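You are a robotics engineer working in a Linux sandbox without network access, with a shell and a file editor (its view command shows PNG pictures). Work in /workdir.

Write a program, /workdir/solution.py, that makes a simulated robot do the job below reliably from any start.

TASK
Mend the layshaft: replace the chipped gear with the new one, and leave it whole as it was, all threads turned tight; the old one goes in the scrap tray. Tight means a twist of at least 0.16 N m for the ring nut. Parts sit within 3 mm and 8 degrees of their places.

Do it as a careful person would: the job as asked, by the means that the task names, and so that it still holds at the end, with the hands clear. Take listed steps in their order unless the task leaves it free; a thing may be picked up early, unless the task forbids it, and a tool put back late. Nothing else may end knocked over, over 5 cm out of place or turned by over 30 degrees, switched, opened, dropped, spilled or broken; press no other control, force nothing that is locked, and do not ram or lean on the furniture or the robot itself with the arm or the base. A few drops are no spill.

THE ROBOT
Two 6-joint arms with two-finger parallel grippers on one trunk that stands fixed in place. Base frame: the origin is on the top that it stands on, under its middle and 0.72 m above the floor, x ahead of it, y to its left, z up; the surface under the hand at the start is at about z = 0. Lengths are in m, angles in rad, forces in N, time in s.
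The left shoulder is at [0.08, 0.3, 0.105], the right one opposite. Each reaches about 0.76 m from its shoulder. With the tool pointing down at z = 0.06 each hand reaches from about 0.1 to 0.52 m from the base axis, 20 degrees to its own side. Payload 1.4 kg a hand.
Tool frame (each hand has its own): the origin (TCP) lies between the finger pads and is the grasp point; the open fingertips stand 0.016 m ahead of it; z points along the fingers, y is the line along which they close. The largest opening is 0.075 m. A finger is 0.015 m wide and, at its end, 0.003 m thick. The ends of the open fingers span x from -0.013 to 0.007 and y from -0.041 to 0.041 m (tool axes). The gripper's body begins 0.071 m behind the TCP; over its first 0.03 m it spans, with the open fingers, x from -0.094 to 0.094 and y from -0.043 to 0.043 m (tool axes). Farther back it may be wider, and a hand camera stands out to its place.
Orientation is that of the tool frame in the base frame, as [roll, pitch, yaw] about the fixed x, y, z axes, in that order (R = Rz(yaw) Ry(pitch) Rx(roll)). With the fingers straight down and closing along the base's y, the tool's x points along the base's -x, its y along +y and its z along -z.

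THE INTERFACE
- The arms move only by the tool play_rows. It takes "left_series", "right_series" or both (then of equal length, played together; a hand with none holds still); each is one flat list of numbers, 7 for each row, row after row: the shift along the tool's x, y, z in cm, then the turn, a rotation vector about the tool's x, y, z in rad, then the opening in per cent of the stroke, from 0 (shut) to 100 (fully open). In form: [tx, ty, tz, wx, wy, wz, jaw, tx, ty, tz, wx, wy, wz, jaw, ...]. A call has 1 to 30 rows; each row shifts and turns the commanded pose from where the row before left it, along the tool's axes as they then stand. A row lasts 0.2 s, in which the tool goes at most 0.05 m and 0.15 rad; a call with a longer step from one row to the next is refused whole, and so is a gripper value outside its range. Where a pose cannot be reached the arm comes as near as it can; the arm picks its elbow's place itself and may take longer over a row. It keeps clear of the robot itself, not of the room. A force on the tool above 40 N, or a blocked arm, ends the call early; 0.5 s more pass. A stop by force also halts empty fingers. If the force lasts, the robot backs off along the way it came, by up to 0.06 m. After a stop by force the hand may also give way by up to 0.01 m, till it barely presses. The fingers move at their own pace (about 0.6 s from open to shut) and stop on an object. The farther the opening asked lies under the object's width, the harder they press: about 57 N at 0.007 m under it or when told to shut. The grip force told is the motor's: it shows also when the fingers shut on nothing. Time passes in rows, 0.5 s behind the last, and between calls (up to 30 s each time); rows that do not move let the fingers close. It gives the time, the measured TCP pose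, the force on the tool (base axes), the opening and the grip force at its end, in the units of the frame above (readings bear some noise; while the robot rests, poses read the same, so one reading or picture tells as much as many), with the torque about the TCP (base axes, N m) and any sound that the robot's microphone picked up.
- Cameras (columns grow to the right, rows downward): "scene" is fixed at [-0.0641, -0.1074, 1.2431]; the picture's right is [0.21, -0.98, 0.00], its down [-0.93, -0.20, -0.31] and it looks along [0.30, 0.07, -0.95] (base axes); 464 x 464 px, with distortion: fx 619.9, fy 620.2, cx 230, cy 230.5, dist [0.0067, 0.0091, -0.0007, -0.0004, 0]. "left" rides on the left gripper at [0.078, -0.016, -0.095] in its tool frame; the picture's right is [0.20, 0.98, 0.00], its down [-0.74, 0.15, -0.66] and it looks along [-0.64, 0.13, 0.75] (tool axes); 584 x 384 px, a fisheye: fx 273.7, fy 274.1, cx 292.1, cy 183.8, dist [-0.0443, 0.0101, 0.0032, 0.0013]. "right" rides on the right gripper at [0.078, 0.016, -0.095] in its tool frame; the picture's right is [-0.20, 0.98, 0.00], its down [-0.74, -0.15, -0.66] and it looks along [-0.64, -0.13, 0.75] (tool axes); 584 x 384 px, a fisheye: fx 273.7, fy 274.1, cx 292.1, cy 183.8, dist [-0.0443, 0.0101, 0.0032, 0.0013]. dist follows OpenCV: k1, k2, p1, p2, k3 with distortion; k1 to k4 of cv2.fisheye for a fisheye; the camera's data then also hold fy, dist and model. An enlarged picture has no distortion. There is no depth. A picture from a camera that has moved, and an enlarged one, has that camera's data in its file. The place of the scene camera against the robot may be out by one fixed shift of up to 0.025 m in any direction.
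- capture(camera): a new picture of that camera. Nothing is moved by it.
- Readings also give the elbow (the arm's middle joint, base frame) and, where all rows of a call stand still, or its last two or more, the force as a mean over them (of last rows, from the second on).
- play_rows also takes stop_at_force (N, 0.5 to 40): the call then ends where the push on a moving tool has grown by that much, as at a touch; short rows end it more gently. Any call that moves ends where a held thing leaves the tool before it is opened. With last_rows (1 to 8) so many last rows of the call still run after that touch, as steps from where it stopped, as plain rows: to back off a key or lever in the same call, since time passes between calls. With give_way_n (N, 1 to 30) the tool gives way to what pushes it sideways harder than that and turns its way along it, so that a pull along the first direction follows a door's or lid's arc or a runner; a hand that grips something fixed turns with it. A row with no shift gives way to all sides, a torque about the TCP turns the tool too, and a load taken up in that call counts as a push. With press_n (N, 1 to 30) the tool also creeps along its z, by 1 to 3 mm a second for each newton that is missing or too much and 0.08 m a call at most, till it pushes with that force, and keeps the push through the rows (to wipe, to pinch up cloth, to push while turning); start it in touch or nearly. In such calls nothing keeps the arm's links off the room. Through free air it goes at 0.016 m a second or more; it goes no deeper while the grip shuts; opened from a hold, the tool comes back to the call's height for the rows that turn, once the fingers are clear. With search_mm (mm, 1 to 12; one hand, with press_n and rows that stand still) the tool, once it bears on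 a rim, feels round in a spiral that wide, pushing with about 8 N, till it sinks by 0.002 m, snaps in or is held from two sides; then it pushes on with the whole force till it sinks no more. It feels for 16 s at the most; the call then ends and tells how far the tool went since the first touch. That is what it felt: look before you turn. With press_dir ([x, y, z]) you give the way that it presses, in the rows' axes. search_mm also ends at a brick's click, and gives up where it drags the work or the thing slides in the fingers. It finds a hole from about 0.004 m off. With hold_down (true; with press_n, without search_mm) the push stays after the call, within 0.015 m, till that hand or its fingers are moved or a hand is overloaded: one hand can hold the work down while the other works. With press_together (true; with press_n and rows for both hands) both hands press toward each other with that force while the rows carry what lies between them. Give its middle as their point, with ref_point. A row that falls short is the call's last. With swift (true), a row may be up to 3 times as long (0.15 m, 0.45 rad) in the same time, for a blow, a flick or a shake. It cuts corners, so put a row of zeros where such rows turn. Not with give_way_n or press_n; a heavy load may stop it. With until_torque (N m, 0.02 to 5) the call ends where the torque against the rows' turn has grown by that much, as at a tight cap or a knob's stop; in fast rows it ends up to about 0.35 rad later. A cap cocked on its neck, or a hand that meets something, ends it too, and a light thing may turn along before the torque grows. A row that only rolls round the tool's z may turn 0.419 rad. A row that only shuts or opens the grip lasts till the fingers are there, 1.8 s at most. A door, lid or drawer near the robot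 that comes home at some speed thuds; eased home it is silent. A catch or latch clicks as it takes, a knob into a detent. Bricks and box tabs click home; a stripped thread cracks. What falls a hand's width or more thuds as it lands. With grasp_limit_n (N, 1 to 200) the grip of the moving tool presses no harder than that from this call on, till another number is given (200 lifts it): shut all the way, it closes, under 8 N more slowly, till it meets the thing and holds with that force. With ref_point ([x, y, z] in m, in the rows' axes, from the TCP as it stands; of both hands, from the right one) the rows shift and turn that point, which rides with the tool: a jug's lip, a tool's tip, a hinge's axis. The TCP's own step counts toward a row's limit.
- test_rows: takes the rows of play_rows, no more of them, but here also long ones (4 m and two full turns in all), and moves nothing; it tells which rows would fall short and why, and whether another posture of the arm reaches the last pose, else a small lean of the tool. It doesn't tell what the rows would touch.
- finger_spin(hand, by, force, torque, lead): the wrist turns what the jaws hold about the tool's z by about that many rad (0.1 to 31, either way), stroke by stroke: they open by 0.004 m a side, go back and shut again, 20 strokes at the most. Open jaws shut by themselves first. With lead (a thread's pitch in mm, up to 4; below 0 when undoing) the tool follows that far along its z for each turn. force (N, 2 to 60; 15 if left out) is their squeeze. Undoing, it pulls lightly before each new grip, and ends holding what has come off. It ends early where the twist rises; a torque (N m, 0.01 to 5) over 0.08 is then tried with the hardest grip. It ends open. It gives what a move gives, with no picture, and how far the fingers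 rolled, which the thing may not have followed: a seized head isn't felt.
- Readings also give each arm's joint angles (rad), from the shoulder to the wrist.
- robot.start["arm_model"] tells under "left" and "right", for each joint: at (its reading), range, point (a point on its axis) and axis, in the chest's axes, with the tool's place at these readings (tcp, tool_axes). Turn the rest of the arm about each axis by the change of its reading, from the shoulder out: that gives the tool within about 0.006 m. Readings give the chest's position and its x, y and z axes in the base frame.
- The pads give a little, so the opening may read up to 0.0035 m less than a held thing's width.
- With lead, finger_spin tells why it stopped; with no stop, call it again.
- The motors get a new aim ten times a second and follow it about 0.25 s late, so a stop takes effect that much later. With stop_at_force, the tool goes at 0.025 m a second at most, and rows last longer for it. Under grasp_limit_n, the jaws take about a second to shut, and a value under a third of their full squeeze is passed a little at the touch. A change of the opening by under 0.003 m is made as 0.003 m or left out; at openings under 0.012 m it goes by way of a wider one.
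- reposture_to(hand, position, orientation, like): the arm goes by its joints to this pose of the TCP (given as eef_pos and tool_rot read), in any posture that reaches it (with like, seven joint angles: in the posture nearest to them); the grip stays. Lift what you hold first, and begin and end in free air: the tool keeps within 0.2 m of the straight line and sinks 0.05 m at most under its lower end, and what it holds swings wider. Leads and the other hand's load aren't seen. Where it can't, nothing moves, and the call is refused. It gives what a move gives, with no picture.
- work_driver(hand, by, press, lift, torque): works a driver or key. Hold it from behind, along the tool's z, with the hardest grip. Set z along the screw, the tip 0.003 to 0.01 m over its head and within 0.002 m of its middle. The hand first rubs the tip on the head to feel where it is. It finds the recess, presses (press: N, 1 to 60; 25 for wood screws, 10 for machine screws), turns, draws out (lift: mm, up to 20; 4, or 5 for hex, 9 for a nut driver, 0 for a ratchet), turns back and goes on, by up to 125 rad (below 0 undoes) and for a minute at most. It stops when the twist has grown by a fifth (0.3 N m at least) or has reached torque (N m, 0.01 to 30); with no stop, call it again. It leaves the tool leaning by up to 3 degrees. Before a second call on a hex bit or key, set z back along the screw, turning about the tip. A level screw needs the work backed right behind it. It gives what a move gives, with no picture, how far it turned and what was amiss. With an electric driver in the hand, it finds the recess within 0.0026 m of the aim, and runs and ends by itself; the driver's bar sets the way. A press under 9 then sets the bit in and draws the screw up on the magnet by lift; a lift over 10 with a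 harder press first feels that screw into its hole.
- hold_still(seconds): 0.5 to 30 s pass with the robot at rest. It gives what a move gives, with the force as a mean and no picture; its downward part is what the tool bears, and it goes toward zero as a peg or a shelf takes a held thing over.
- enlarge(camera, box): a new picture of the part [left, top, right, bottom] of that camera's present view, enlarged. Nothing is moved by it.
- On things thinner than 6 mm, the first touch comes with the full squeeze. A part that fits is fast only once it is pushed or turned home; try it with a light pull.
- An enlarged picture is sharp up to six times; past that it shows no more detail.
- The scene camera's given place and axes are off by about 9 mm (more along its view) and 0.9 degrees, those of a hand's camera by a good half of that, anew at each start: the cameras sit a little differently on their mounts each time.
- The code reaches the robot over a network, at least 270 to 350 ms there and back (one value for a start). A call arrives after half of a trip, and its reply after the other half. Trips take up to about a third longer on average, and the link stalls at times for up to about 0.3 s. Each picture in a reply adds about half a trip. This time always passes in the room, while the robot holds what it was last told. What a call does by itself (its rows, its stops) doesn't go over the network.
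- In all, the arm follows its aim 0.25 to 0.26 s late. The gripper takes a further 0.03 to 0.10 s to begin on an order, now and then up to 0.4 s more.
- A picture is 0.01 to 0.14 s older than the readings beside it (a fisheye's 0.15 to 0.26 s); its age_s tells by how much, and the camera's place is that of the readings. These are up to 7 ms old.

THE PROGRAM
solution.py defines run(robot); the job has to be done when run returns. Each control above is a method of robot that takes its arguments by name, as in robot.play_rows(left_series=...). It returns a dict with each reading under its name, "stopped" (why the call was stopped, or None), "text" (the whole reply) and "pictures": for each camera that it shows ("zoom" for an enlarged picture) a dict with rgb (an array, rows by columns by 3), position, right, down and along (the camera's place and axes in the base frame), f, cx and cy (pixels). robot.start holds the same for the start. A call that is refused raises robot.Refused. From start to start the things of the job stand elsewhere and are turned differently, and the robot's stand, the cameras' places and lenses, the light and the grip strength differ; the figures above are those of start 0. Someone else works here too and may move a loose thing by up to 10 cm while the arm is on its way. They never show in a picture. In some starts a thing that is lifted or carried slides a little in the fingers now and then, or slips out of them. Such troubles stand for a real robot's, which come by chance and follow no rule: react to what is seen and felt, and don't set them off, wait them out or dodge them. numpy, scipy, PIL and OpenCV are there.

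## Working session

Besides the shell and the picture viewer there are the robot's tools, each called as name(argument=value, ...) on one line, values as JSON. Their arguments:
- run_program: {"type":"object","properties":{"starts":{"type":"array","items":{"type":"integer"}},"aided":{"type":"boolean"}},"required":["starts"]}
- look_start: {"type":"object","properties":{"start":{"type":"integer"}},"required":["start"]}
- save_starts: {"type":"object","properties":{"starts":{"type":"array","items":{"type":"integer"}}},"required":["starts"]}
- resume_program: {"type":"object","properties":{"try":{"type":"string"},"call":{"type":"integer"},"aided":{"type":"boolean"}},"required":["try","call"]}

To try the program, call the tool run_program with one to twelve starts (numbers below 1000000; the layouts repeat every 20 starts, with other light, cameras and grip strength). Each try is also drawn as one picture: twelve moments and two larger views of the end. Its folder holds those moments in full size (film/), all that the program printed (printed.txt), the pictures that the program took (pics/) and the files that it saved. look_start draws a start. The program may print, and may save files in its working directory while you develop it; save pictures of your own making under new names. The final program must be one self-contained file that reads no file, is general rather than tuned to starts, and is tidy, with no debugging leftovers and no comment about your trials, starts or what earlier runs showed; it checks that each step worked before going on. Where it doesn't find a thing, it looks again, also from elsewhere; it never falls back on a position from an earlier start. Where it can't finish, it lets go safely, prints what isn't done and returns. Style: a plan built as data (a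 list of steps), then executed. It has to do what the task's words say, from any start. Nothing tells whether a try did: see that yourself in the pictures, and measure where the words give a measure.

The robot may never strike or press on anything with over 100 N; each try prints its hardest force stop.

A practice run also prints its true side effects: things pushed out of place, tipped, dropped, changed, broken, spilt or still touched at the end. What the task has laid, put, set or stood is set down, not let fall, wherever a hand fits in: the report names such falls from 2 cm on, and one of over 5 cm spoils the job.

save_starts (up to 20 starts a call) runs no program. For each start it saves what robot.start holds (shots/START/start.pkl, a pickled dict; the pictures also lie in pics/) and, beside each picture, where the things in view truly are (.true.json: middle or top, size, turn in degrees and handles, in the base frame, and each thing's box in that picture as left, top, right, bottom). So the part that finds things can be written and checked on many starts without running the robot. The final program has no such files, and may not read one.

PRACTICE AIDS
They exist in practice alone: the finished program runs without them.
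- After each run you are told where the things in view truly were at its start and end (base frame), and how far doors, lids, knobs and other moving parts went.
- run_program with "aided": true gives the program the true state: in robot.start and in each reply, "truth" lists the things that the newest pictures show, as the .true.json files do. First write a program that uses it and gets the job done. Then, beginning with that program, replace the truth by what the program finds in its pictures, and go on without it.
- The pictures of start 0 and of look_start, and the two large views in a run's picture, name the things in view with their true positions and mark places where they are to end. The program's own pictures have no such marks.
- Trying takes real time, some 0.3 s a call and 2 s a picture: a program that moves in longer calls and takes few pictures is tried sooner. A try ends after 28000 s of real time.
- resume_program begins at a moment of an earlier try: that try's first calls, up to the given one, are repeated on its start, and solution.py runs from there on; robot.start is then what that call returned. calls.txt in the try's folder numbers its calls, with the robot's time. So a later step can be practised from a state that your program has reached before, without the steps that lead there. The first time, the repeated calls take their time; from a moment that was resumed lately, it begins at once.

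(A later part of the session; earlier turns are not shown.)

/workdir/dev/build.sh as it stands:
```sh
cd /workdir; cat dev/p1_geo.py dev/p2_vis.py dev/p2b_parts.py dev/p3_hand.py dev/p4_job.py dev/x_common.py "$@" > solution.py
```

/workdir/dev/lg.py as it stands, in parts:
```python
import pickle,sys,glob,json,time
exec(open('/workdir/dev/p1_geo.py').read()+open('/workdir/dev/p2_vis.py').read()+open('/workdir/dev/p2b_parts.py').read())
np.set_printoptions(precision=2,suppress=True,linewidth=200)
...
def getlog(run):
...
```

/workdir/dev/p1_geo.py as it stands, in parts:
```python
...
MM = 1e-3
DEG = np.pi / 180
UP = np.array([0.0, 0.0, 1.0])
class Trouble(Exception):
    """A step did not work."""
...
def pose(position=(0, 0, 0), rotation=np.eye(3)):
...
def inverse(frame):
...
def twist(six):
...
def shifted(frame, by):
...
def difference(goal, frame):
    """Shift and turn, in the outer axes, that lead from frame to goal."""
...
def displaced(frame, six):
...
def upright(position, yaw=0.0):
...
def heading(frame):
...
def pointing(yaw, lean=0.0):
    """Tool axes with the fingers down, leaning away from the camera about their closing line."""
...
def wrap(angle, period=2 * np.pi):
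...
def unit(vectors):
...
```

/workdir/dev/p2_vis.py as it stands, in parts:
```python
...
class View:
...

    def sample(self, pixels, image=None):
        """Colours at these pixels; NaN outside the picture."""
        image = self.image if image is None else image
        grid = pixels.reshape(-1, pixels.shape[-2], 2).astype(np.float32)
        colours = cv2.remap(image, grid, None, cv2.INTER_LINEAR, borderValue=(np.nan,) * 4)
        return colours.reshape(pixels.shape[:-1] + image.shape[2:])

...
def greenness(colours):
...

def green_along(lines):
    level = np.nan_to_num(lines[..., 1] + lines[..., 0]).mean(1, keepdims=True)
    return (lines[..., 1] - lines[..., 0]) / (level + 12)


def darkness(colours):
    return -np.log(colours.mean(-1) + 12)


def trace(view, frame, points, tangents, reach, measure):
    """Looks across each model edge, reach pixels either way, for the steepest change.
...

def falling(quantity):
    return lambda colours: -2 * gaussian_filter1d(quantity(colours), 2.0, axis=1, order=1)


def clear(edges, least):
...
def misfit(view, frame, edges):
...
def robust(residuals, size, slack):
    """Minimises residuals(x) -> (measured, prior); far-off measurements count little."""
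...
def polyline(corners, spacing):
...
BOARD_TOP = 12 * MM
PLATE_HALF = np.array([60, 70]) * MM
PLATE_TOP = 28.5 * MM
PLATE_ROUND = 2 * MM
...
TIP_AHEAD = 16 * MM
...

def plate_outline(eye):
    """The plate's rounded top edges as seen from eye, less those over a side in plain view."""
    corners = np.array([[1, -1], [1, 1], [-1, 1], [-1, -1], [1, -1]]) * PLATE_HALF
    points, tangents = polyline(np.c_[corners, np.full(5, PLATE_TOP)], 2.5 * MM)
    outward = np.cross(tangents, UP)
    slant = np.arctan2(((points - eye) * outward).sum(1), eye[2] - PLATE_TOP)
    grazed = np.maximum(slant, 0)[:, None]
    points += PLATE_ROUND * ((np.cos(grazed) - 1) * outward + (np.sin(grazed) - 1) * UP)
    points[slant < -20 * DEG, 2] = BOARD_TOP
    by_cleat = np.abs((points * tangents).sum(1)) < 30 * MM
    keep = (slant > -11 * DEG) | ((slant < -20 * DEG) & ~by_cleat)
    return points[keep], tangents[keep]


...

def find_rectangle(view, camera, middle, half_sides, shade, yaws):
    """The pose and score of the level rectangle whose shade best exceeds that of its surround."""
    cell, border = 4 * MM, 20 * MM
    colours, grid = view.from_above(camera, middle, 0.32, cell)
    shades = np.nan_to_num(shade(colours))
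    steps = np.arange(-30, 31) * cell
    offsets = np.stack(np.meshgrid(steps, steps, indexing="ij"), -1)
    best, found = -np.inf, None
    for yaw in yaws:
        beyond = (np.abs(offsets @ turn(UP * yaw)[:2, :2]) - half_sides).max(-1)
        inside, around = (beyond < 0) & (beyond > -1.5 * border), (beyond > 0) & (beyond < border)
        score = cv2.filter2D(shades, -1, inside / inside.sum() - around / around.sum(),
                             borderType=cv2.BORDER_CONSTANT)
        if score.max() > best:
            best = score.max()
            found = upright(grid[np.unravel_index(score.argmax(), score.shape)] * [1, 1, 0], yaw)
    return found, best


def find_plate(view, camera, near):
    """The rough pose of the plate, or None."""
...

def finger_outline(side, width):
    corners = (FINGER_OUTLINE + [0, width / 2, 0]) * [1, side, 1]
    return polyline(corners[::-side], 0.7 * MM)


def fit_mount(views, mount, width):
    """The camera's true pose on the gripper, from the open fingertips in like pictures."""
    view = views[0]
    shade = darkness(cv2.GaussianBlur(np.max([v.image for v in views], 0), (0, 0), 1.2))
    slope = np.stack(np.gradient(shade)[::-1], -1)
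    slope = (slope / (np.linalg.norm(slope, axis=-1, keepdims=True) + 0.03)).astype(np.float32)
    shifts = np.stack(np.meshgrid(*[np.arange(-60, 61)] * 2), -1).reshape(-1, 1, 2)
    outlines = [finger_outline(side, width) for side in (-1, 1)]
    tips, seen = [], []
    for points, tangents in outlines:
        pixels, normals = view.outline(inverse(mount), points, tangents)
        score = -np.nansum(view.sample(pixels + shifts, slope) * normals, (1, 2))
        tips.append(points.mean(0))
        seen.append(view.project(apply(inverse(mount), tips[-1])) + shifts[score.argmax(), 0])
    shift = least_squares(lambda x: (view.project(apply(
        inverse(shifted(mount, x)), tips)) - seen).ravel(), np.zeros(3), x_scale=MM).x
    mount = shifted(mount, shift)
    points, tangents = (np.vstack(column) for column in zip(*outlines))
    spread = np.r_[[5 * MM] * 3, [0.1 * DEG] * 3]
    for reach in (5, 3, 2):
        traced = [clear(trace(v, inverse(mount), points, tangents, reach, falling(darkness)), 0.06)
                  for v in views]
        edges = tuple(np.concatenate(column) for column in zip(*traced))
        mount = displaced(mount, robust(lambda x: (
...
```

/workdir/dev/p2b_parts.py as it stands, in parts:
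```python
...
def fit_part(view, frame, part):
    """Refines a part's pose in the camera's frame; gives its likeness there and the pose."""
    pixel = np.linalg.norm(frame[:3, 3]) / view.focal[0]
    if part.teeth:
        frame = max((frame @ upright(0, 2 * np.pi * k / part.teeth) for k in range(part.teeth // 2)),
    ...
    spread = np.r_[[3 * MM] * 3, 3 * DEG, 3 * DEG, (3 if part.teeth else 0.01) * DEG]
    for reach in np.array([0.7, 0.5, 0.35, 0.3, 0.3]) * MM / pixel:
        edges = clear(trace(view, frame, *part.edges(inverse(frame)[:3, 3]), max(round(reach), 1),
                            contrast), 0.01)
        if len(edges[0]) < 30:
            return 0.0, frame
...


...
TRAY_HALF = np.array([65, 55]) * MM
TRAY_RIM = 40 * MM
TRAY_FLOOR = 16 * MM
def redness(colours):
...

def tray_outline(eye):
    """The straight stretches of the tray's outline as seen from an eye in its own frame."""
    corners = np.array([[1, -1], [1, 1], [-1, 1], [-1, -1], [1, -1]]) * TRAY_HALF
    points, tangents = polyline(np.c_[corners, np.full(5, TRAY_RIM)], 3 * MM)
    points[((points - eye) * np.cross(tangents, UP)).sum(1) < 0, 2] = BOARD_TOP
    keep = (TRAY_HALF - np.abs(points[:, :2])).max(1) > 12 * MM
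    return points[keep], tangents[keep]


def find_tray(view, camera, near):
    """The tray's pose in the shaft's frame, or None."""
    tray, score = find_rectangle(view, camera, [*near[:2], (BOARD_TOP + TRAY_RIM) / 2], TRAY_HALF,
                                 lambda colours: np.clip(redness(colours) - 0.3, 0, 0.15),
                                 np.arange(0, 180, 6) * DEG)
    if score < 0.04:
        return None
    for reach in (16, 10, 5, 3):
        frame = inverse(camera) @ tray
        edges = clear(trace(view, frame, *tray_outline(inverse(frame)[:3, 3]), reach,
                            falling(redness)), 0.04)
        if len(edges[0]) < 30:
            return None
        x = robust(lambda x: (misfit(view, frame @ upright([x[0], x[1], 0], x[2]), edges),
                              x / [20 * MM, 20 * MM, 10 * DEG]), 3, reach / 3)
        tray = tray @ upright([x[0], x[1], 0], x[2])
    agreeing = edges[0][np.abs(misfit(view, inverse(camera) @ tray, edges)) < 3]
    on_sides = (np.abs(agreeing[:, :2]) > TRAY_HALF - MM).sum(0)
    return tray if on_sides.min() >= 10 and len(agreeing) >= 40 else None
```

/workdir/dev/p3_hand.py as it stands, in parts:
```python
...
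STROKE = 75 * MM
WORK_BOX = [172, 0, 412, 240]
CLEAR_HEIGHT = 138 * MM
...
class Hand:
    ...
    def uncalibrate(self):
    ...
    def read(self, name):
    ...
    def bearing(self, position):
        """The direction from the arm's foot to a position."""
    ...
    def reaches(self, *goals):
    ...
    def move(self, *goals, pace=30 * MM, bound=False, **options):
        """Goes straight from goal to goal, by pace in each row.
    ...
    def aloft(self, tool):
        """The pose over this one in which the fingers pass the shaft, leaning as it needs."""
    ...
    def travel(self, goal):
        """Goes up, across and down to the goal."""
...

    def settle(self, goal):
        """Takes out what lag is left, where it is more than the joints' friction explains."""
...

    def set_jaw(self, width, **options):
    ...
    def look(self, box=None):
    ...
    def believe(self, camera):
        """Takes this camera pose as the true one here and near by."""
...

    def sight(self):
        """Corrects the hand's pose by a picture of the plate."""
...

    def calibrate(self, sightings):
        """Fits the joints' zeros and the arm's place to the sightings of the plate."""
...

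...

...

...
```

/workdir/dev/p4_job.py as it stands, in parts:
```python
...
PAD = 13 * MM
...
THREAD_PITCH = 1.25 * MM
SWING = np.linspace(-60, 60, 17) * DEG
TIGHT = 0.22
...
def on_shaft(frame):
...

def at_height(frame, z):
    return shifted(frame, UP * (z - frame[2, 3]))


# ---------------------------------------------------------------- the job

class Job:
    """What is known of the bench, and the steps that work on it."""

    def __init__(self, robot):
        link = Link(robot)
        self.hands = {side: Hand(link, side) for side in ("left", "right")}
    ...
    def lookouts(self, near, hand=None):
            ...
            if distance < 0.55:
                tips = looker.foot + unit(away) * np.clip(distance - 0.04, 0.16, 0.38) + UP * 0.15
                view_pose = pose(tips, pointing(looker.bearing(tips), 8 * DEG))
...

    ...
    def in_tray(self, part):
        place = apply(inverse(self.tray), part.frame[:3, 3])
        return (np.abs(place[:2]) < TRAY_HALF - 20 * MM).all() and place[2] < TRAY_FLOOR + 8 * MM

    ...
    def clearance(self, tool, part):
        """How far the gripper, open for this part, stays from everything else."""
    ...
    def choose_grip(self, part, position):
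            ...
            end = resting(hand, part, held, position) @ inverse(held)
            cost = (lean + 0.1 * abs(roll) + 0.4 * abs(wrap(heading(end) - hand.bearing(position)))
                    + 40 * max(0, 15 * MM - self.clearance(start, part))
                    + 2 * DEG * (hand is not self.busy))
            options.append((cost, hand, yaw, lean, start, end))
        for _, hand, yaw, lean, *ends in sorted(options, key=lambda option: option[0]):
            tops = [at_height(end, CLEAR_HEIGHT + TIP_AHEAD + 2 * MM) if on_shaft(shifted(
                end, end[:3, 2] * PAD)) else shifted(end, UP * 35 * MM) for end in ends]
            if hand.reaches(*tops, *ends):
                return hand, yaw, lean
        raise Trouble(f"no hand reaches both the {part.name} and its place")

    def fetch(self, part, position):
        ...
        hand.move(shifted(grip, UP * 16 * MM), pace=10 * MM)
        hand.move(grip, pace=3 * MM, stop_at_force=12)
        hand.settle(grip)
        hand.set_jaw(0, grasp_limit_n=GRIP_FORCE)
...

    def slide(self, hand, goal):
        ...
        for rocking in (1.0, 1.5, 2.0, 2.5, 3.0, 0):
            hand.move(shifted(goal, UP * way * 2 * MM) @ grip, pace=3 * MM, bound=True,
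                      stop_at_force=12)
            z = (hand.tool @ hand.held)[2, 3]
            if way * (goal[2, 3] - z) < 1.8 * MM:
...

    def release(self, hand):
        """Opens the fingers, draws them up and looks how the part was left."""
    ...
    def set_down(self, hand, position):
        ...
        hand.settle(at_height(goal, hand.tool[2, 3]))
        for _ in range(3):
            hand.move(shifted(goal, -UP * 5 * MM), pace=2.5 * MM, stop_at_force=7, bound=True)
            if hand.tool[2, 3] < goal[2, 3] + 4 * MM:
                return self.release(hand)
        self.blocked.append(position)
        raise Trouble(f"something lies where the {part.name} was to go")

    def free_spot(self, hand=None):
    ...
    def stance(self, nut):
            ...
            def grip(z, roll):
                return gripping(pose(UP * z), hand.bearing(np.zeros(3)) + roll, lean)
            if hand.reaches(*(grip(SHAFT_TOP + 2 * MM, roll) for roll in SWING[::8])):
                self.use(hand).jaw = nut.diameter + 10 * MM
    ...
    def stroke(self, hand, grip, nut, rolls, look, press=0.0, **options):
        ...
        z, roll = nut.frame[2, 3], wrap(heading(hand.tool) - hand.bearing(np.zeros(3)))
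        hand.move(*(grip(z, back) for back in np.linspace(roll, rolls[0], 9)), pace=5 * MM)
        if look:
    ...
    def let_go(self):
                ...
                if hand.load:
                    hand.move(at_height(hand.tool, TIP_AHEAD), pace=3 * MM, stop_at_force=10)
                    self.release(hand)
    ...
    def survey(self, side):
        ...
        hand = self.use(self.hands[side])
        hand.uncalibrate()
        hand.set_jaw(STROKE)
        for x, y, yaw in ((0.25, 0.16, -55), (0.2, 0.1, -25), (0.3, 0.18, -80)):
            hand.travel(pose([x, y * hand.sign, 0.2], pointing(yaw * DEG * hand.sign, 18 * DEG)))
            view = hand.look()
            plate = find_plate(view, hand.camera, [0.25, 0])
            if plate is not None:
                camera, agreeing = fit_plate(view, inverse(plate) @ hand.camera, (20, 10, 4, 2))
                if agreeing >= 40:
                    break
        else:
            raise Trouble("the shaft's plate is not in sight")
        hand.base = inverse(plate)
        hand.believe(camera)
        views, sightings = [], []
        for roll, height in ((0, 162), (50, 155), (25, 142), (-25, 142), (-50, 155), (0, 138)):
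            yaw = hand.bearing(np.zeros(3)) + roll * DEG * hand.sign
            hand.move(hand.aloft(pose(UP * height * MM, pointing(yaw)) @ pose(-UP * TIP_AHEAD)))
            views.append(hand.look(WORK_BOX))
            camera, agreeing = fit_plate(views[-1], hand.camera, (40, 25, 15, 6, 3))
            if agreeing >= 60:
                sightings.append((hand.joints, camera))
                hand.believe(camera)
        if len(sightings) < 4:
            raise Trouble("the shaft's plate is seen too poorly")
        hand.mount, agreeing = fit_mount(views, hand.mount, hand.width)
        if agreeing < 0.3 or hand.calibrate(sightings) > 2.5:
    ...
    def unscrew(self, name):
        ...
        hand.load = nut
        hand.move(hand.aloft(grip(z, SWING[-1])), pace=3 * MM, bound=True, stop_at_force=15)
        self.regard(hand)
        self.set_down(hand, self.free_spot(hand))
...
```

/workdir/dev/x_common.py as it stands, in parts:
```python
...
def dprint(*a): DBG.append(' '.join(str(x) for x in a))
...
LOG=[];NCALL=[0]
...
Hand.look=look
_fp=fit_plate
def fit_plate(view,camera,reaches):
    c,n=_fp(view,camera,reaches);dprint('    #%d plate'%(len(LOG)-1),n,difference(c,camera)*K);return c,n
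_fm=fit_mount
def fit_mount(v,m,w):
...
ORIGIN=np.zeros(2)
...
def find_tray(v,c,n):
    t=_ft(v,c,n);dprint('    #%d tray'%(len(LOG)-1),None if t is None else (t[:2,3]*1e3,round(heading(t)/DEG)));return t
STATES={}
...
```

View /workdir/runs/015_start7/film.png

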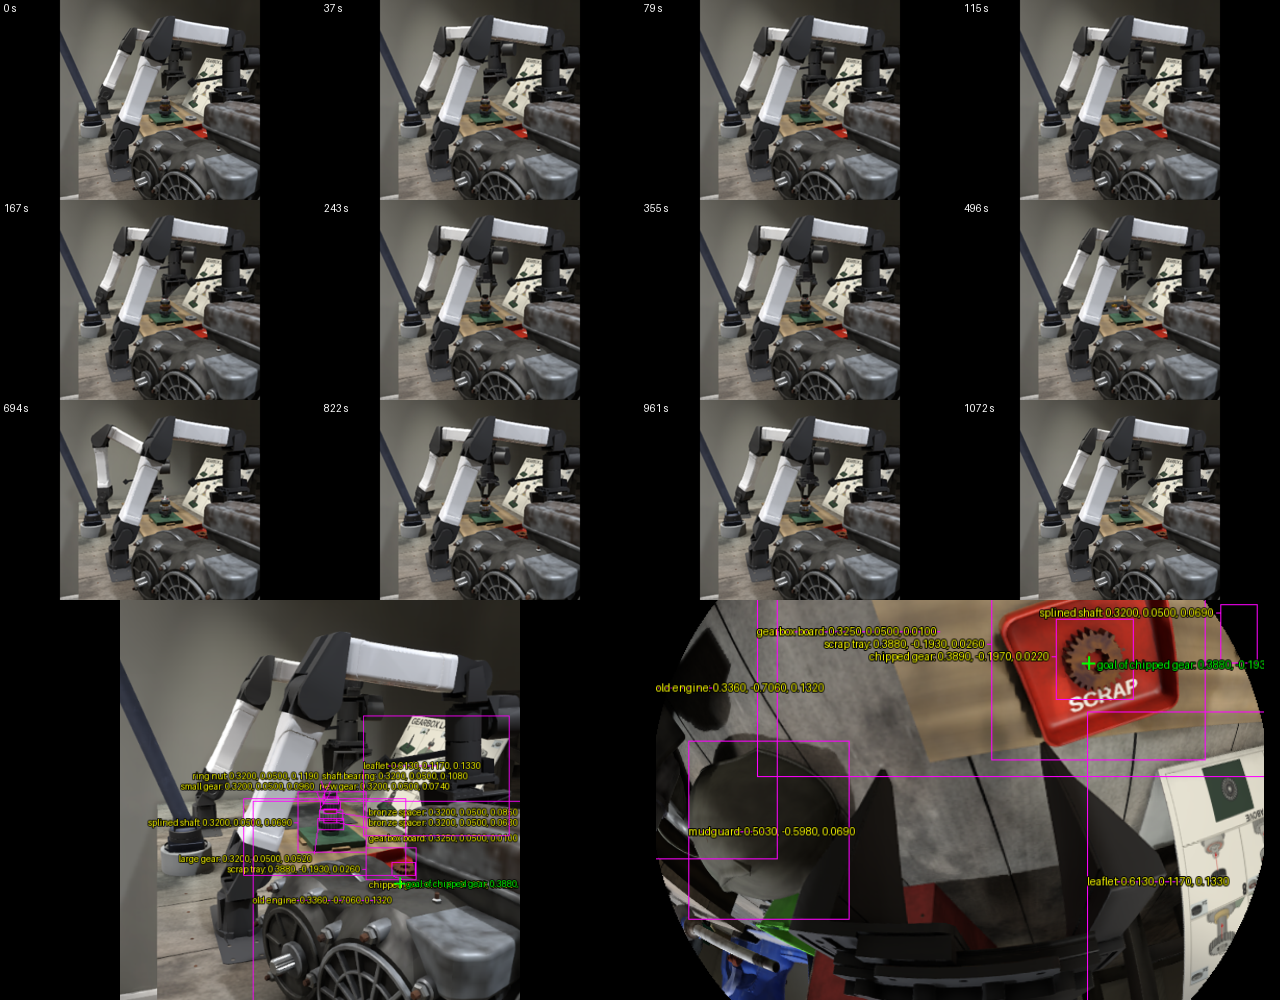

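```bash
cd /workdir; python3 - <<'EOF'
s=open('dev/p2_vis.py').read()
a=s.index('def green_along(lines):');b=s.index('def darkness(')
s=s[:a]+s[b:]
s=s.replace('''def falling(quantity):
    return lambda colours: -2 * gaussian_filter1d(quantity(colours), 2.0, axis=1, order=1)
''','''def fall(values):
    return -2 * gaussian_filter1d(values, 2.0, axis=1, order=1)


def darkening(lines):
    return fall(darkness(lines))


def leaving_green(lines):
    level = np.nan_to_num(lines[..., 1] + lines[..., 0]).mean(1, keepdims=True)
    green_before = np.roll(gaussian_filter1d(greenness(lines), 2.0, axis=1), 6, axis=1) > 0.04
    return fall((lines[..., 1] - lines[..., 0]) / (level + 12)) * green_before
''')
s=s.replace("falling(darkness)","darkening")
a=s.index('def plate_outline(eye):');b=s.index('def find_rectangle(')
s=s[:a]+'''def rectangle(half_sides, height, spacing):
    corners = np.array([[1, -1], [1, 1], [-1, 1], [-1, -1], [1, -1]]) * half_sides
    return polyline(np.c_[corners, np.full(5, height)], spacing)


def per_side(points, half_sides):
    """How many of these points lie on each side of a rectangle, fewest first."""
    return np.sort((np.c_[points[:, :2], -points[:, :2]] > np.tile(half_sides, 2) - 2.1 * MM).sum(0))


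def plate_outline(eye):
    """The plate's rounded top edges as seen from eye, less those over a side in plain view."""
    points, tangents = rectangle(PLATE_HALF, PLATE_TOP, 2.5 * MM)
    outward = np.cross(tangents, UP)
    slant = np.arctan2(((points - eye) * outward).sum(1), eye[2] - PLATE_TOP)
    grazed = np.maximum(slant, 0)[:, None]
    points += PLATE_ROUND * ((np.cos(grazed) - 1) * outward + (np.sin(grazed) - 1) * UP)
    return points[slant > -14 * DEG], tangents[slant > -14 * DEG]


def fit_plate(view, camera, reaches):
    """Refines the camera's pose in the shaft's frame; None unless the plate's edges bear it out."""
    start, change = camera, np.zeros(6)
    spread = np.r_[[20 * MM] * 3, [4 * DEG] * 3]
    for reach in reaches:
        edges = clear(trace(view, inverse(camera), *plate_outline(camera[:3, 3]), reach,
                            leaving_green), 0.025)
        if len(edges[0]) < 20:
            return None
        change = change + robust(lambda x: (misfit(view, inverse(start @ twist(change + x)), edges),
                                            (change + x) / spread), 6, reach / 8)
        camera = start @ twist(change)
    sides = per_side(edges[0][np.abs(misfit(view, inverse(camera), edges)) < 0.7], PLATE_HALF)
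    return camera, sides


'''+s[b:]
open('dev/p2_vis.py','w').write(s)
s=open('dev/p2b_parts.py').read()
s=s.replace("falling(redness)","lambda lines: fall(redness(lines))")
open('dev/p2b_parts.py','w').write(s)
EOF
cat > dev/t11.py <<'EOF'
from lg import *
rng=np.random.default_rng(0)
for run in sys.argv[1:]:
    L=getlog(run);print(run)
    ks=[k for k,d in enumerate(L) if d['tag'] in('survey','sight') and d['v'].fisheye is None]
    for k in (ks if 'start1' in run else ks[:14]+ks[14::5])[:28]:
        d=L[k];v=d['v'];cam=d['cam']
        r0=fit_plate(v,cam,(10,4,3))
        pl=find_plate(v,cam,[0,0])
        r1=None if pl is None else fit_plate(v,inverse(pl)@cam,(40,25,15,6,3))
        out=[]
        if r1:
            for n in range(4):
                tool=r1[0]@inverse(d['mount'])
                c=displaced(tool,rng.normal(size=6)*[.012,.012,.012,2.5*DEG,2.5*DEG,2.5*DEG])@d['mount']
                pl=find_plate(v,c,[0,0]);r=None if pl is None else fit_plate(v,inverse(pl)@c,(40,25,15,6,3))
                out.append('none' if r is None else 'ok' if (e:=np.linalg.norm((r[0]@inverse(d['mount'])-tool)[:3,3]))<.002 else f'{e*1e3:.0f}{r[1]}')
        print(k,d['side'][0],r0 and r0[1],r1 and r1[1],r1 and difference(r1[0],cam)*K,*out)
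EOF
cd dev; time python3 t11.py 015_start1 015_start0 015_start7
```

```text
015_start1
1 r None [13 15 29 58] [ 68.55 -37.    -9.94   6.59   6.39   6.36] ok ok ok ok
2 r [ 0  0  1 32] [ 0 30 41 58] [ 65.41 -35.55  -0.27   6.41   6.83   6.32] ok ok ok ok
3 r [ 0  2 22 26] [ 0 33 46 58] [ 65.97 -36.38  -2.88   6.12   6.27   5.94] ok ok ok ok
4 r None [27 38 50 58] [ 41.45 -36.53 -15.84   7.15   0.6    0.39] ok ok ok ok
5 r None [25 50 58 58] [ 43.08 -39.7  -18.23   7.24   0.56   0.27] ok ok ok ok
6 r [29 38 44 49] [29 38 45 50] [ 16.29 -28.2  -23.65   8.72   0.24   0.32] ok ok ok ok
8 r None [20 21 31 58] [ 60.35 -35.5  -10.39   6.08   5.74   5.37] ok ok ok ok
9 r [ 0  0  1 34] [ 0 32 41 58] [ 56.87 -32.4   -1.05   5.81   5.72   5.78] ok ok ok ok
10 r [ 0  2 32 34] [ 0 38 45 58] [ 38.09 -29.99  -0.89   6.52  -0.32  -0.31] ok ok ok ok
11 r [ 0  2 25 32] [15 33 43 58] [ 43.16 -25.27  -6.23   5.54  -0.4   -0.17] ok ok ok ok
12 r [ 0  1  8 31] [29 32 37 58] [ 46.6  -28.99 -11.56   6.39   0.5    0.41] ok ok ok ok
13 r [ 0  1 11 29] [22 25 27 58] [ 44.61 -25.87  -9.63   6.17   0.23   0.62] ok ok ok 39[ 0  0 23 48]
15 r [ 0  0  1 43] [23 30 50 50] [22.24  0.09 -9.5   0.64  0.85  0.95] ok ok ok ok
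16 r [38 43 46 49] [38 43 46 49] [ 4.23  4.45 -1.45 -0.26  0.31  0.38] ok ok ok ok
17 r [36 50 50 53] [36 50 50 53] [-0.95 -3.41  2.33  0.37 -0.15 -0.12] ok ok ok ok
18 r [33 37 41 58] [33 37 41 58] [-0.89 -5.69  0.57  0.18 -0.12  0.03] ok ok ok ok
19 r [31 41 55 58] [31 41 55 58] [ 1.07 -1.96 -0.68 -0.03  0.09  0.03] ok ok ok ok
20 r [34 46 49 50] [34 46 49 50] [-1.99  4.68 -0.16 -0.02 -0.1   0.26] ok ok ok ok
21 r [34 46 48 49] [34 46 48 49] [ 0.26  1.23 -0.43  0.15  0.07 -0.12] ok ok ok ok
23 l None [ 0  1 20 32] [  9.08 -18.82   2.48  -0.17   0.15  -0.18] 13[ 0  1 21 32] none none 31[ 0  1 22 31]
24 l [ 0  0  1 27] [ 0  0 29 41] [ -3.94 -33.38  -0.8   -1.19  -0.45  -0.87] 5[ 0  0 28 41] 27[ 0  0 31 45] 21[ 0  0 31 44] 36[ 0  0 32 47]
25 l None [ 1  1 18 49] [ -0.61 -27.29  -2.37  -0.58  -0.7   -0.58] 6[ 1  1 19 49] 15[ 1  1 19 49] 27[ 0  0 19 47] 11[ 1  1 17 49]
26 l None None None
27 l None [ 0  0 37 46] [58.46 20.01  0.    0.12  7.04 -3.43] 29[ 0  1 41 50] 28[ 0  0 34 41] 100[ 1  3 48 56] 63[ 0  2 45 55]
28 l [ 0  1  1 56] [ 1  2 11 54] [ -6.24 -12.58 -12.11  -7.42  -2.2   -4.34] 45[ 0  0  2 36] 34[ 0  0  3 40] 21[ 1  4 12 53] 20[ 1  2 12 54]
30 l [ 0  1 15 16] [ 0 17 23 50] [ -5.46 -33.97  -5.08   1.12  -1.27   0.95] ok ok ok ok
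31 l [ 0  0  0 21] [ 0 24 28 36] [ -4.03 -36.49  -6.96   1.23  -0.98   0.75] ok ok ok ok
32 l [ 0  0  7 14] [ 1 12 30 49] [ -5.07 -34.99  -5.6    1.14  -0.69   0.43] ok 3[11 12 30 49] ok 20[ 3  4 28 48]
015_start0
1 r [17 19 33 40] [17 19 33 40] [17.64 -0.87 45.37 -4.62  7.56 -2.57] ok ok ok ok
2 r [ 1 32 42 49] [ 1 32 42 49] [-2.95 -0.58  1.49 -0.63  0.82 -0.3 ] ok ok ok ok
3 r [29 32 42 50] [28 32 42 50] [ 1.27  0.25 -0.39  0.2  -0.52  0.13] ok ok ok ok
4 r [20 25 44 58] [20 25 44 58] [ 2.64  1.77 -1.13  0.64 -0.31 -0.  ] ok ok ok ok
5 r [ 0 24 47 48] [ 0 24 47 48] [-2.07  3.65 -0.73  0.34 -0.33  0.09] ok ok ok ok
6 r [33 34 37 41] [33 34 36 41] [ 0.97 -3.96  1.77 -0.46  0.41 -0.03] ok ok ok ok
7 r [33 34 36 41] [33 34 36 41] [ 0.02  0.41  0.16  0.1  -0.03 -0.01] ok ok ok ok
9 l [ 0  0  1 43] [23 23 47 50] [ 30.5   -7.37 -16.15  -0.96   1.52  -0.82] ok ok ok ok
10 l [35 46 46 50] [35 44 46 50] [ 3.22 -2.25 -0.77 -0.54 -0.13 -0.4 ] ok ok ok ok
11 l [33 47 50 58] [33 47 50 58] [-0.69  1.68  1.15  0.16 -0.06  0.45] ok ok ok ok
12 l [28 39 42 47] [28 39 42 47] [-0.7   2.92  0.14  0.61  0.62  0.04] ok ok ok ok
13 l [31 36 56 58] [31 36 56 58] [-1.27  3.22 -0.02  0.09 -0.14 -0.02] ok ok ok ok
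14 l [ 0  1 29 45] [34 40 47 50] [-0.62 -5.63  0.03 -0.61 -0.3  -0.31] ok ok ok ok
15 l [34 38 46 49] [34 38 46 49] [-0.55 -0.64 -0.09 -0.19 -0.07 -0.16] ok ok ok ok
16 l [16 47 57 58] [16 48 57 58] [-0.83 -0.68 -0.27  0.62 -0.14  0.21] ok ok ok ok
26 l [22 48 56 58] [22 48 56 58] [-0.62  0.18  0.24 -0.21  0.01  0.27] ok ok ok ok
49 l [44 47 48 50] [43 47 48 50] [ 0.19 -0.21 -0.3   0.02  0.05 -0.02] ok ok ok ok
015_start7
1 r [ 0  0 29 38] [23 28 32 37] [ -2.12  10.4  -11.78   0.61  -0.43  -0.65] ok ok ok ok
2 r [ 0 32 38 45] [ 0 32 38 45] [ 0.39 -1.13 -0.72  0.22 -0.35  0.23] ok ok ok ok
3 r [28 31 41 50] [28 31 41 50] [-1.56  1.22 -1.2  -0.33  0.06  0.14] ok ok ok ok
4 r [17 23 43 58] [17 23 43 58] [ 0.67  0.    1.52 -0.    0.2  -0.07] ok ok ok ok
5 r [ 0 22 44 46] [ 0 22 44 46] [-0.18  0.37  0.4  -0.59  0.3   0.02] ok 25[ 0  0 43 45] ok ok
6 r [31 33 34 37] [31 33 34 37] [ 0.77 -1.22 -0.94  0.71 -0.41 -0.23] ok ok ok ok
7 r [31 33 34 37] [31 33 34 37] [ 0.86 -0.39  0.18  0.1   0.02 -0.09] ok ok ok ok
9 l [ 1  1 38 49] [32 33 40 50] [ 10.82 -15.92 -12.12   1.03  -0.33   0.32] ok ok ok ok
10 l [34 43 47 50] [34 43 47 50] [-0.87 -2.59 -0.33 -0.12  0.29 -0.48] ok ok ok ok
11 l [36 49 50 55] [36 49 50 55] [ 0.12  0.9   1.27 -0.17 -0.21  0.2 ] ok ok ok ok
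12 l [31 38 39 55] [31 38 39 55] [ 2.17  2.32  0.71  0.3  -0.   -0.05] ok ok ok ok
13 l [31 37 56 58] [31 37 56 58] [-1.21  0.99 -2.45  0.17 -0.15  0.21] ok ok ok ok
14 l [35 43 49 49] [35 43 49 49] [-1.24 -2.02  1.15 -0.31  0.18 -0.36] ok ok ok ok
15 l [35 44 50 50] [35 43 50 50] [-0.32 -0.2  -0.85 -0.08  0.09 -0.19] ok ok ok ok
16 l [13 48 57 57] [13 48 57 57] [-1.31 -1.21  1.56  0.54 -0.53  0.32] ok ok ok ok
26 l [19 49 58 58] [19 49 58 58] [-0.13  0.18 -0.1  -0.06  0.1   0.05] ok ok ok ok
49 r [32 36 37 47] [32 36 37 47] [-0.77 -0.27 -0.32 -0.18  0.08 -0.1 ] ok ok ok ok
68 r [ 7 37 38 50] [ 7 37 38 50] [ 1.64 -0.75  0.05  0.04 -0.18 -0.31] ok ok ok ok
82 l [33 37 43 47] [33 37 43 47] [-1.12 -0.71 -0.04 -0.01 -0.2  -0.26] ok ok ok ok
94 l [30 37 44 51] [30 37 43 51] [ 0.7  -0.04 -0.4   0.05  0.07  0.  ] ok ok ok ok
106 l [29 42 48 55] [29 42 48 55] [ 0.27  0.08  0.46 -0.24 -0.1  -0.24] ok ok ok ok
116 l [27 39 49 56] [27 39 49 56] [-0.31 -0.65 -0.22 -0.03 -0.08  0.01] ok ok ok ok
real	0m24.097s
user	0m22.946s
sys	0m1.303s
```

```bash
cd /workdir; python3 - <<'EOF'
s=open('dev/p2_vis.py').read()
s=s.replace('''    for reach in reaches:
        edges = clear(trace(view, inverse(camera), *plate_outline(camera[:3, 3]), reach,
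                            leaving_green), 0.025)
''','''    for reach in view.pixels(reaches, camera[:3, 3] - UP * PLATE_TOP):
        edges = clear(trace(view, inverse(camera), *plate_outline(camera[:3, 3]), reach,
                            leaving_green), 0.025)
''')
s=s.replace('''    sides = per_side(edges[0][np.abs(misfit(view, inverse(camera), edges)) < 0.7], PLATE_HALF)
    return camera, sides
''','''    sides = per_side(edges[0][np.abs(misfit(view, inverse(camera), edges)) < 0.7], PLATE_HALF)
    return camera if sides[1] >= 10 and sides.sum() >= 70 else None
''')
s=s.replace('''    def sample(self, pixels, image=None):
''','''    def pixels(self, millimetres, ray):
        """How many whole pixels these lengths cover at the end of the ray."""
        return np.ceil(np.multiply(millimetres, MM) * self.focal[0] / np.linalg.norm(ray))

    def sample(self, pixels, image=None):
''')
s=s.replace('''def finger_outline(''','''def locate_camera(view, camera):
    """The camera's pose in the shaft's frame from a picture of the plate, or None."""
    near = fit_plate(view, camera, (3, 1.5, 1))
    plate = find_plate(view, camera, (0, 0)) if near is None else None
    return near if plate is None else fit_plate(view, inverse(plate) @ camera, (12, 8, 4, 2, 1))


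def finger_outline(''',1)
open('dev/p2_vis.py','w').write(s)

s=open('dev/p2b_parts.py').read()
a=s.index('def tray_outline(eye):')
s=s[:a]+'''def tray_outline(eye):
    """The straight stretches of the tray's outline as seen from an eye in its own frame."""
    points, tangents = rectangle(TRAY_HALF, TRAY_RIM, 3 * MM)
    points[((points - eye) * np.cross(tangents, UP)).sum(1) < 0, 2] = BOARD_TOP
    keep = (TRAY_HALF - np.abs(points[:, :2])).max(1) > 12 * MM
    return points[keep], tangents[keep]


def fit_tray(view, camera, tray):
    """Refines the tray's pose; gives how many edge points bear it out, and the pose."""
    for reach in view.pixels((16, 10, 5, 3), camera[:3, 3] - tray[:3, 3]):
        frame = inverse(camera) @ tray
        edges = clear(trace(view, frame, *tray_outline(inverse(frame)[:3, 3]), reach,
                            leaving_red), 0.04)
        if len(edges[0]) < 30:
            return 0, tray
        x = robust(lambda x: (misfit(view, frame @ upright([x[0], x[1], 0], x[2]), edges),
                              x / [20 * MM, 20 * MM, 10 * DEG]), 3, reach / 3)
        tray = tray @ upright([x[0], x[1], 0], x[2])
    sides = per_side(edges[0][np.abs(misfit(view, inverse(camera) @ tray, edges)) < 4], TRAY_HALF)
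    return sides.sum() * (sides[1] >= 6), tray


def find_tray(view, camera, near):
    """The tray's pose in the shaft's frame, or None."""
    rough, score = find_rectangle(view, camera, [*near[:2], (BOARD_TOP + TRAY_RIM) / 2], TRAY_HALF,
                                  lambda colours: np.clip(redness(colours) - 0.3, 0, 0.15),
                                  np.arange(0, 180, 6) * DEG)
    agreeing, tray = max((fit_tray(view, camera, rough @ upright(0, yaw)) for yaw in (0, 90 * DEG)),
                         key=lambda fitted: fitted[0])
    return tray if score > 0.04 and agreeing >= 40 else None
'''
s=s.replace('''def tray_outline(eye):''','''def leaving_red(lines):
    red = gaussian_filter1d(redness(lines), 2.0, axis=1)
    return fall(redness(lines)) * (np.roll(red, 6, axis=1) > 0.28)


def tray_outline(eye):''')
s=s.replace('''    pixel = np.linalg.norm(frame[:3, 3]) / view.focal[0]
    if part.teeth:''','''    if part.teeth:''')
s=s.replace('''    for reach in np.array([0.7, 0.5, 0.35, 0.3, 0.3]) * MM / pixel:
        edges = clear(trace(view, frame, *part.edges(inverse(frame)[:3, 3]), max(round(reach), 1),
                            contrast), 0.01)
''','''    for reach in view.pixels((0.65, 0.45, 0.3, 0.25, 0.25), frame[:3, 3]):
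        edges = clear(trace(view, frame, *part.edges(inverse(frame)[:3, 3]), reach, contrast), 0.01)
''')
open('dev/p2b_parts.py','w').write(s)

s=open('dev/p3_hand.py').read()
a=s.index('    def sight(self):');b=s.index('    def calibrate(')
s=s[:a]+'''    def sight(self, boxes=(WORK_BOX, None)):
        """Corrects the hand's pose by a picture of the plate; gives the picture, or None."""
        for box in boxes:
            view = self.look(box)
            camera = locate_camera(view, self.camera)
            if camera is not None:
                self.believe(camera)
                return view
        return None

'''+s[b:]
s=s.replace('''    def settle(self, goal):''','''    def feel(self, goal):
        """Goes up or down to the goal, or till it touches something.

        The joints' friction can pass for a touch, so a stop counts only if going on gains nothing.
        """
        for count in range(8):
            before = self.tool[2, 3]
            if not self.move(goal, pace=3 * MM, bound=True, stop_at_force=13):
                return
            if count and abs(self.tool[2, 3] - before) < 0.8 * MM:
                return

    def settle(self, goal):''')
open('dev/p3_hand.py','w').write(s)

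s=open('dev/p4_job.py').read()
s=s.replace("SWING = np.linspace(-60, 60, 17) * DEG","SWING = np.linspace(-60, 60, 19) * DEG")
s=s.replace("for roll in SWING[::8]","for roll in SWING[::9]")
s=s.replace("hand.move(*(grip(z, back) for back in np.linspace(roll, rolls[0], 9)), pace=5 * MM)","hand.move(*(grip(z, back) for back in np.linspace(roll, rolls[0], len(SWING))), pace=5 * MM)")
s=s.replace("np.clip(distance - 0.04, 0.16, 0.38)","np.clip(distance, 0.16, 0.4)")
s=s.replace("place[2] < TRAY_FLOOR + 8 * MM","place[2] < TRAY_FLOOR + 14 * MM")
s=s.replace('''        hand.move(grip, pace=3 * MM, stop_at_force=12)
''','''        hand.feel(grip)
''')
s=s.replace('''            hand.move(shifted(goal, UP * way * 2 * MM) @ grip, pace=3 * MM, bound=True,
                      stop_at_force=12)
''','''            hand.feel(shifted(goal, UP * way * 2 * MM) @ grip)
''')
s=s.replace('''        for _ in range(3):
            hand.move(shifted(goal, -UP * 5 * MM), pace=2.5 * MM, stop_at_force=7, bound=True)
            if hand.tool[2, 3] < goal[2, 3] + 4 * MM:
                return self.release(hand)
        self.blocked.append(position)
        raise Trouble(f"something lies where the {part.name} was to go")
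''','''        hand.feel(shifted(goal, -UP * 12 * MM))
        if hand.tool[2, 3] > goal[2, 3] + 9 * MM:
            self.blocked.append(position)
            raise Trouble(f"something lies where the {part.name} was to go")
        self.release(hand)
''')
s=s.replace('''        hand.move(hand.aloft(grip(z, SWING[-1])), pace=3 * MM, bound=True, stop_at_force=15)
''','''        hand.feel(hand.aloft(grip(z, SWING[-1])))
''')
s=s.replace("hand.move(at_height(hand.tool, TIP_AHEAD), pace=3 * MM, stop_at_force=10)","hand.feel(at_height(hand.tool, TIP_AHEAD))")
a=s.index('''        hand.uncalibrate()
''');b=s.index('''        if len(sightings) < 4:''')
s=s[:a]+'''        hand.uncalibrate()
        hand.set_jaw(STROKE)

        def hover(roll, height):
            yaw = hand.bearing(np.zeros(3)) + roll * DEG * hand.sign
            hand.move(hand.aloft(pose(UP * height * MM, pointing(yaw)) @ pose(-UP * TIP_AHEAD)))

        for x, y, yaw in ((0.25, 0.16, -55), (0.2, 0.1, -25), (0.3, 0.18, -80)):
            hand.base = np.eye(4)
            hand.travel(pose([x, y * hand.sign, 0.2], pointing(yaw * DEG * hand.sign, 18 * DEG)))
            plate = find_plate(hand.look(), hand.camera, (0.25, 0))
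            if plate is not None:
                hand.base = inverse(plate)
                hover(0, 170)
                if hand.sight([None]):
                    break
        else:
            raise Trouble("the shaft's plate is not in sight")
        views, sightings = [], []
        for roll, height in ((0, 160), (50, 155), (25, 144), (-25, 144), (-50, 155), (0, 140)):
            hover(roll, height)
            view = hand.sight([WORK_BOX])
            if view:
                views.append(view)
                sightings.append((hand.joints, hand.camera))
'''+s[b:]
s=s.replace('''            cost = (lean + 0.1 * abs(roll) + 0.4 * abs(wrap(heading(end) - hand.bearing(position)))
                    + 40 * max(0, 15 * MM - self.clearance(start, part))
                    + 2 * DEG * (hand is not self.busy))
''','''            stretch = max(np.linalg.norm((tool[:3, 3] - hand.foot)[:2]) for tool in (start, end))
            cost = (lean + 0.1 * abs(roll) + 0.4 * abs(wrap(heading(end) - hand.bearing(position)))
                    + 40 * max(0, 15 * MM - self.clearance(start, part))
                    + 10 * max(0, stretch - 0.43) + 2 * DEG * (hand is not self.busy))
''')
s=s.replace('''            tops = [at_height(end, CLEAR_HEIGHT + TIP_AHEAD + 2 * MM) if on_shaft(shifted(
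                end, end[:3, 2] * PAD)) else shifted(end, UP * 35 * MM) for end in ends]
            if hand.reaches(*tops, *ends):
''','''            if all(hand.reaches(end, *leeway(hand, end)) for end in ends):
''')
s=s.replace('''def at_height(frame, z):
    return shifted(frame, UP * (z - frame[2, 3]))
''','''def at_height(frame, z):
    return shifted(frame, UP * (z - frame[2, 3]))


def leeway(hand, grip):
    """Poses round a grip that the hand has to reach as well."""
    if on_shaft(grip @ pose(UP * PAD)):
        return [at_height(grip, CLEAR_HEIGHT + TIP_AHEAD + 2 * MM)]
    outward = unit((grip[:3, 3] - hand.foot) * [1, 1, 0]) * 15 * MM
    return [shifted(grip, outward + UP * z * MM) for z in (-12, 35)]
''')
open('dev/p4_job.py','w').write(s)

s=open('dev/x_common.py').read()
a=s.index('_fp=fit_plate');b=s.index('_fm=fit_mount')
s=s[:a]+'''_ps=per_side;SIDES=[None]
def per_side(p,h):
    SIDES[0]=_ps(p,h);return SIDES[0]
_lc=locate_camera
def locate_camera(view,camera):
    c=_lc(view,camera);dprint('    #%d plate'%(len(LOG)-1),SIDES[0],'FAILED' if c is None else difference(c,camera)*K);LOG[-1]['fit']=c;return c
'''+s[b:]
s=s.replace("(t[:2,3]*1e3,round(heading(t)/DEG)));return t","(t[:2,3]*1e3,round(heading(t)/DEG)),'true',[((np.array(q['centre'][:2])-ORIGIN)*1e3,q['yaw']) for q in LOG[-1]['truth'] or [] if q['name']=='scrap tray' and 'centre' in q]);return t")
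open('dev/x_common.py','w').write(s)
EOF
cat > dev/t10.py <<'EOF'
from lg import *
for run,true in (('015_start0',(-40,-150,-9)),('015_start7',(68,-243,103)),('012_start3',(20,-290,0))):
    L=getlog(run)
    for k,d in enumerate(L):
        if d['tag']=='lookouts':
            t=find_tray(d['v'],d['cam'],np.array([true[0]*1e-3,true[1]*1e-3,0]));print(run,k,d['side'],round(d['width']*1e3),None if t is None else (t[:2,3]*1e3,heading(t)/DEG%180),true)
EOF
cd dev; python3 t10.py; cd ..; cat > dev/x7.py <<'EOF'
PLAN=PLAN[:2]
EOF
sh dev/build.sh dev/x7.py; python3 -c "import solution"
```

```text
015_start0 48 right 75 (array([ -38.25, -150.92]), np.float64(170.82682964806244)) (-40, -150, -9)
015_start0 52 left 50 (array([ -37.08, -154.81]), np.float64(170.12669536524234)) (-40, -150, -9)
015_start0 56 right 75 (array([ -34.92, -149.85]), np.float64(170.34979887875036)) (-40, -150, -9)
015_start0 59 left 50 (array([ -37.83, -154.23]), np.float64(169.86551303445856)) (-40, -150, -9)
015_start0 63 right 75 (array([ -35.79, -149.68]), np.float64(170.5108780590225)) (-40, -150, -9)
015_start0 66 left 50 (array([ -38.28, -154.75]), np.float64(170.094194079944)) (-40, -150, -9)
015_start0 70 right 75 (array([ -35.92, -149.62]), np.float64(170.42696883601573)) (-40, -150, -9)
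015_start0 73 left 50 (array([ -37.61, -155.13]), np.float64(169.6395620924111)) (-40, -150, -9)
015_start0 77 right 75 (array([ -34.72, -150.02]), np.float64(170.36224164940853)) (-40, -150, -9)
015_start0 80 left 50 (array([ -38.49, -154.92]), np.float64(169.63159193921106)) (-40, -150, -9)
015_start0 84 right 75 (array([ -35.6 , -149.72]), np.float64(170.46909778178295)) (-40, -150, -9)
015_start0 87 left 50 (array([ -37.72, -153.87]), np.float64(170.28232762480116)) (-40, -150, -9)
015_start7 48 right 75 (array([  68.71, -244.69]), np.float64(103.45006533044783)) (68, -243, 103)
015_start7 52 right 50 None (68, -243, 103)
015_start7 55 right 75 None (68, -243, 103)
015_start7 56 right 75 (array([  69.73, -248.95]), np.float64(103.32394471586079)) (68, -243, 103)
012_start3 48 right 75 (array([  25.23, -290.  ]), np.float64(90.44041679240162)) (20, -290, 0)
012_start3 52 right 50 (array([  25.34, -291.2 ]), np.float64(90.35625780200432)) (20, -290, 0)
012_start3 55 right 75 (array([  18.66, -293.6 ]), np.float64(89.90872510851584)) (20, -290, 0)
```

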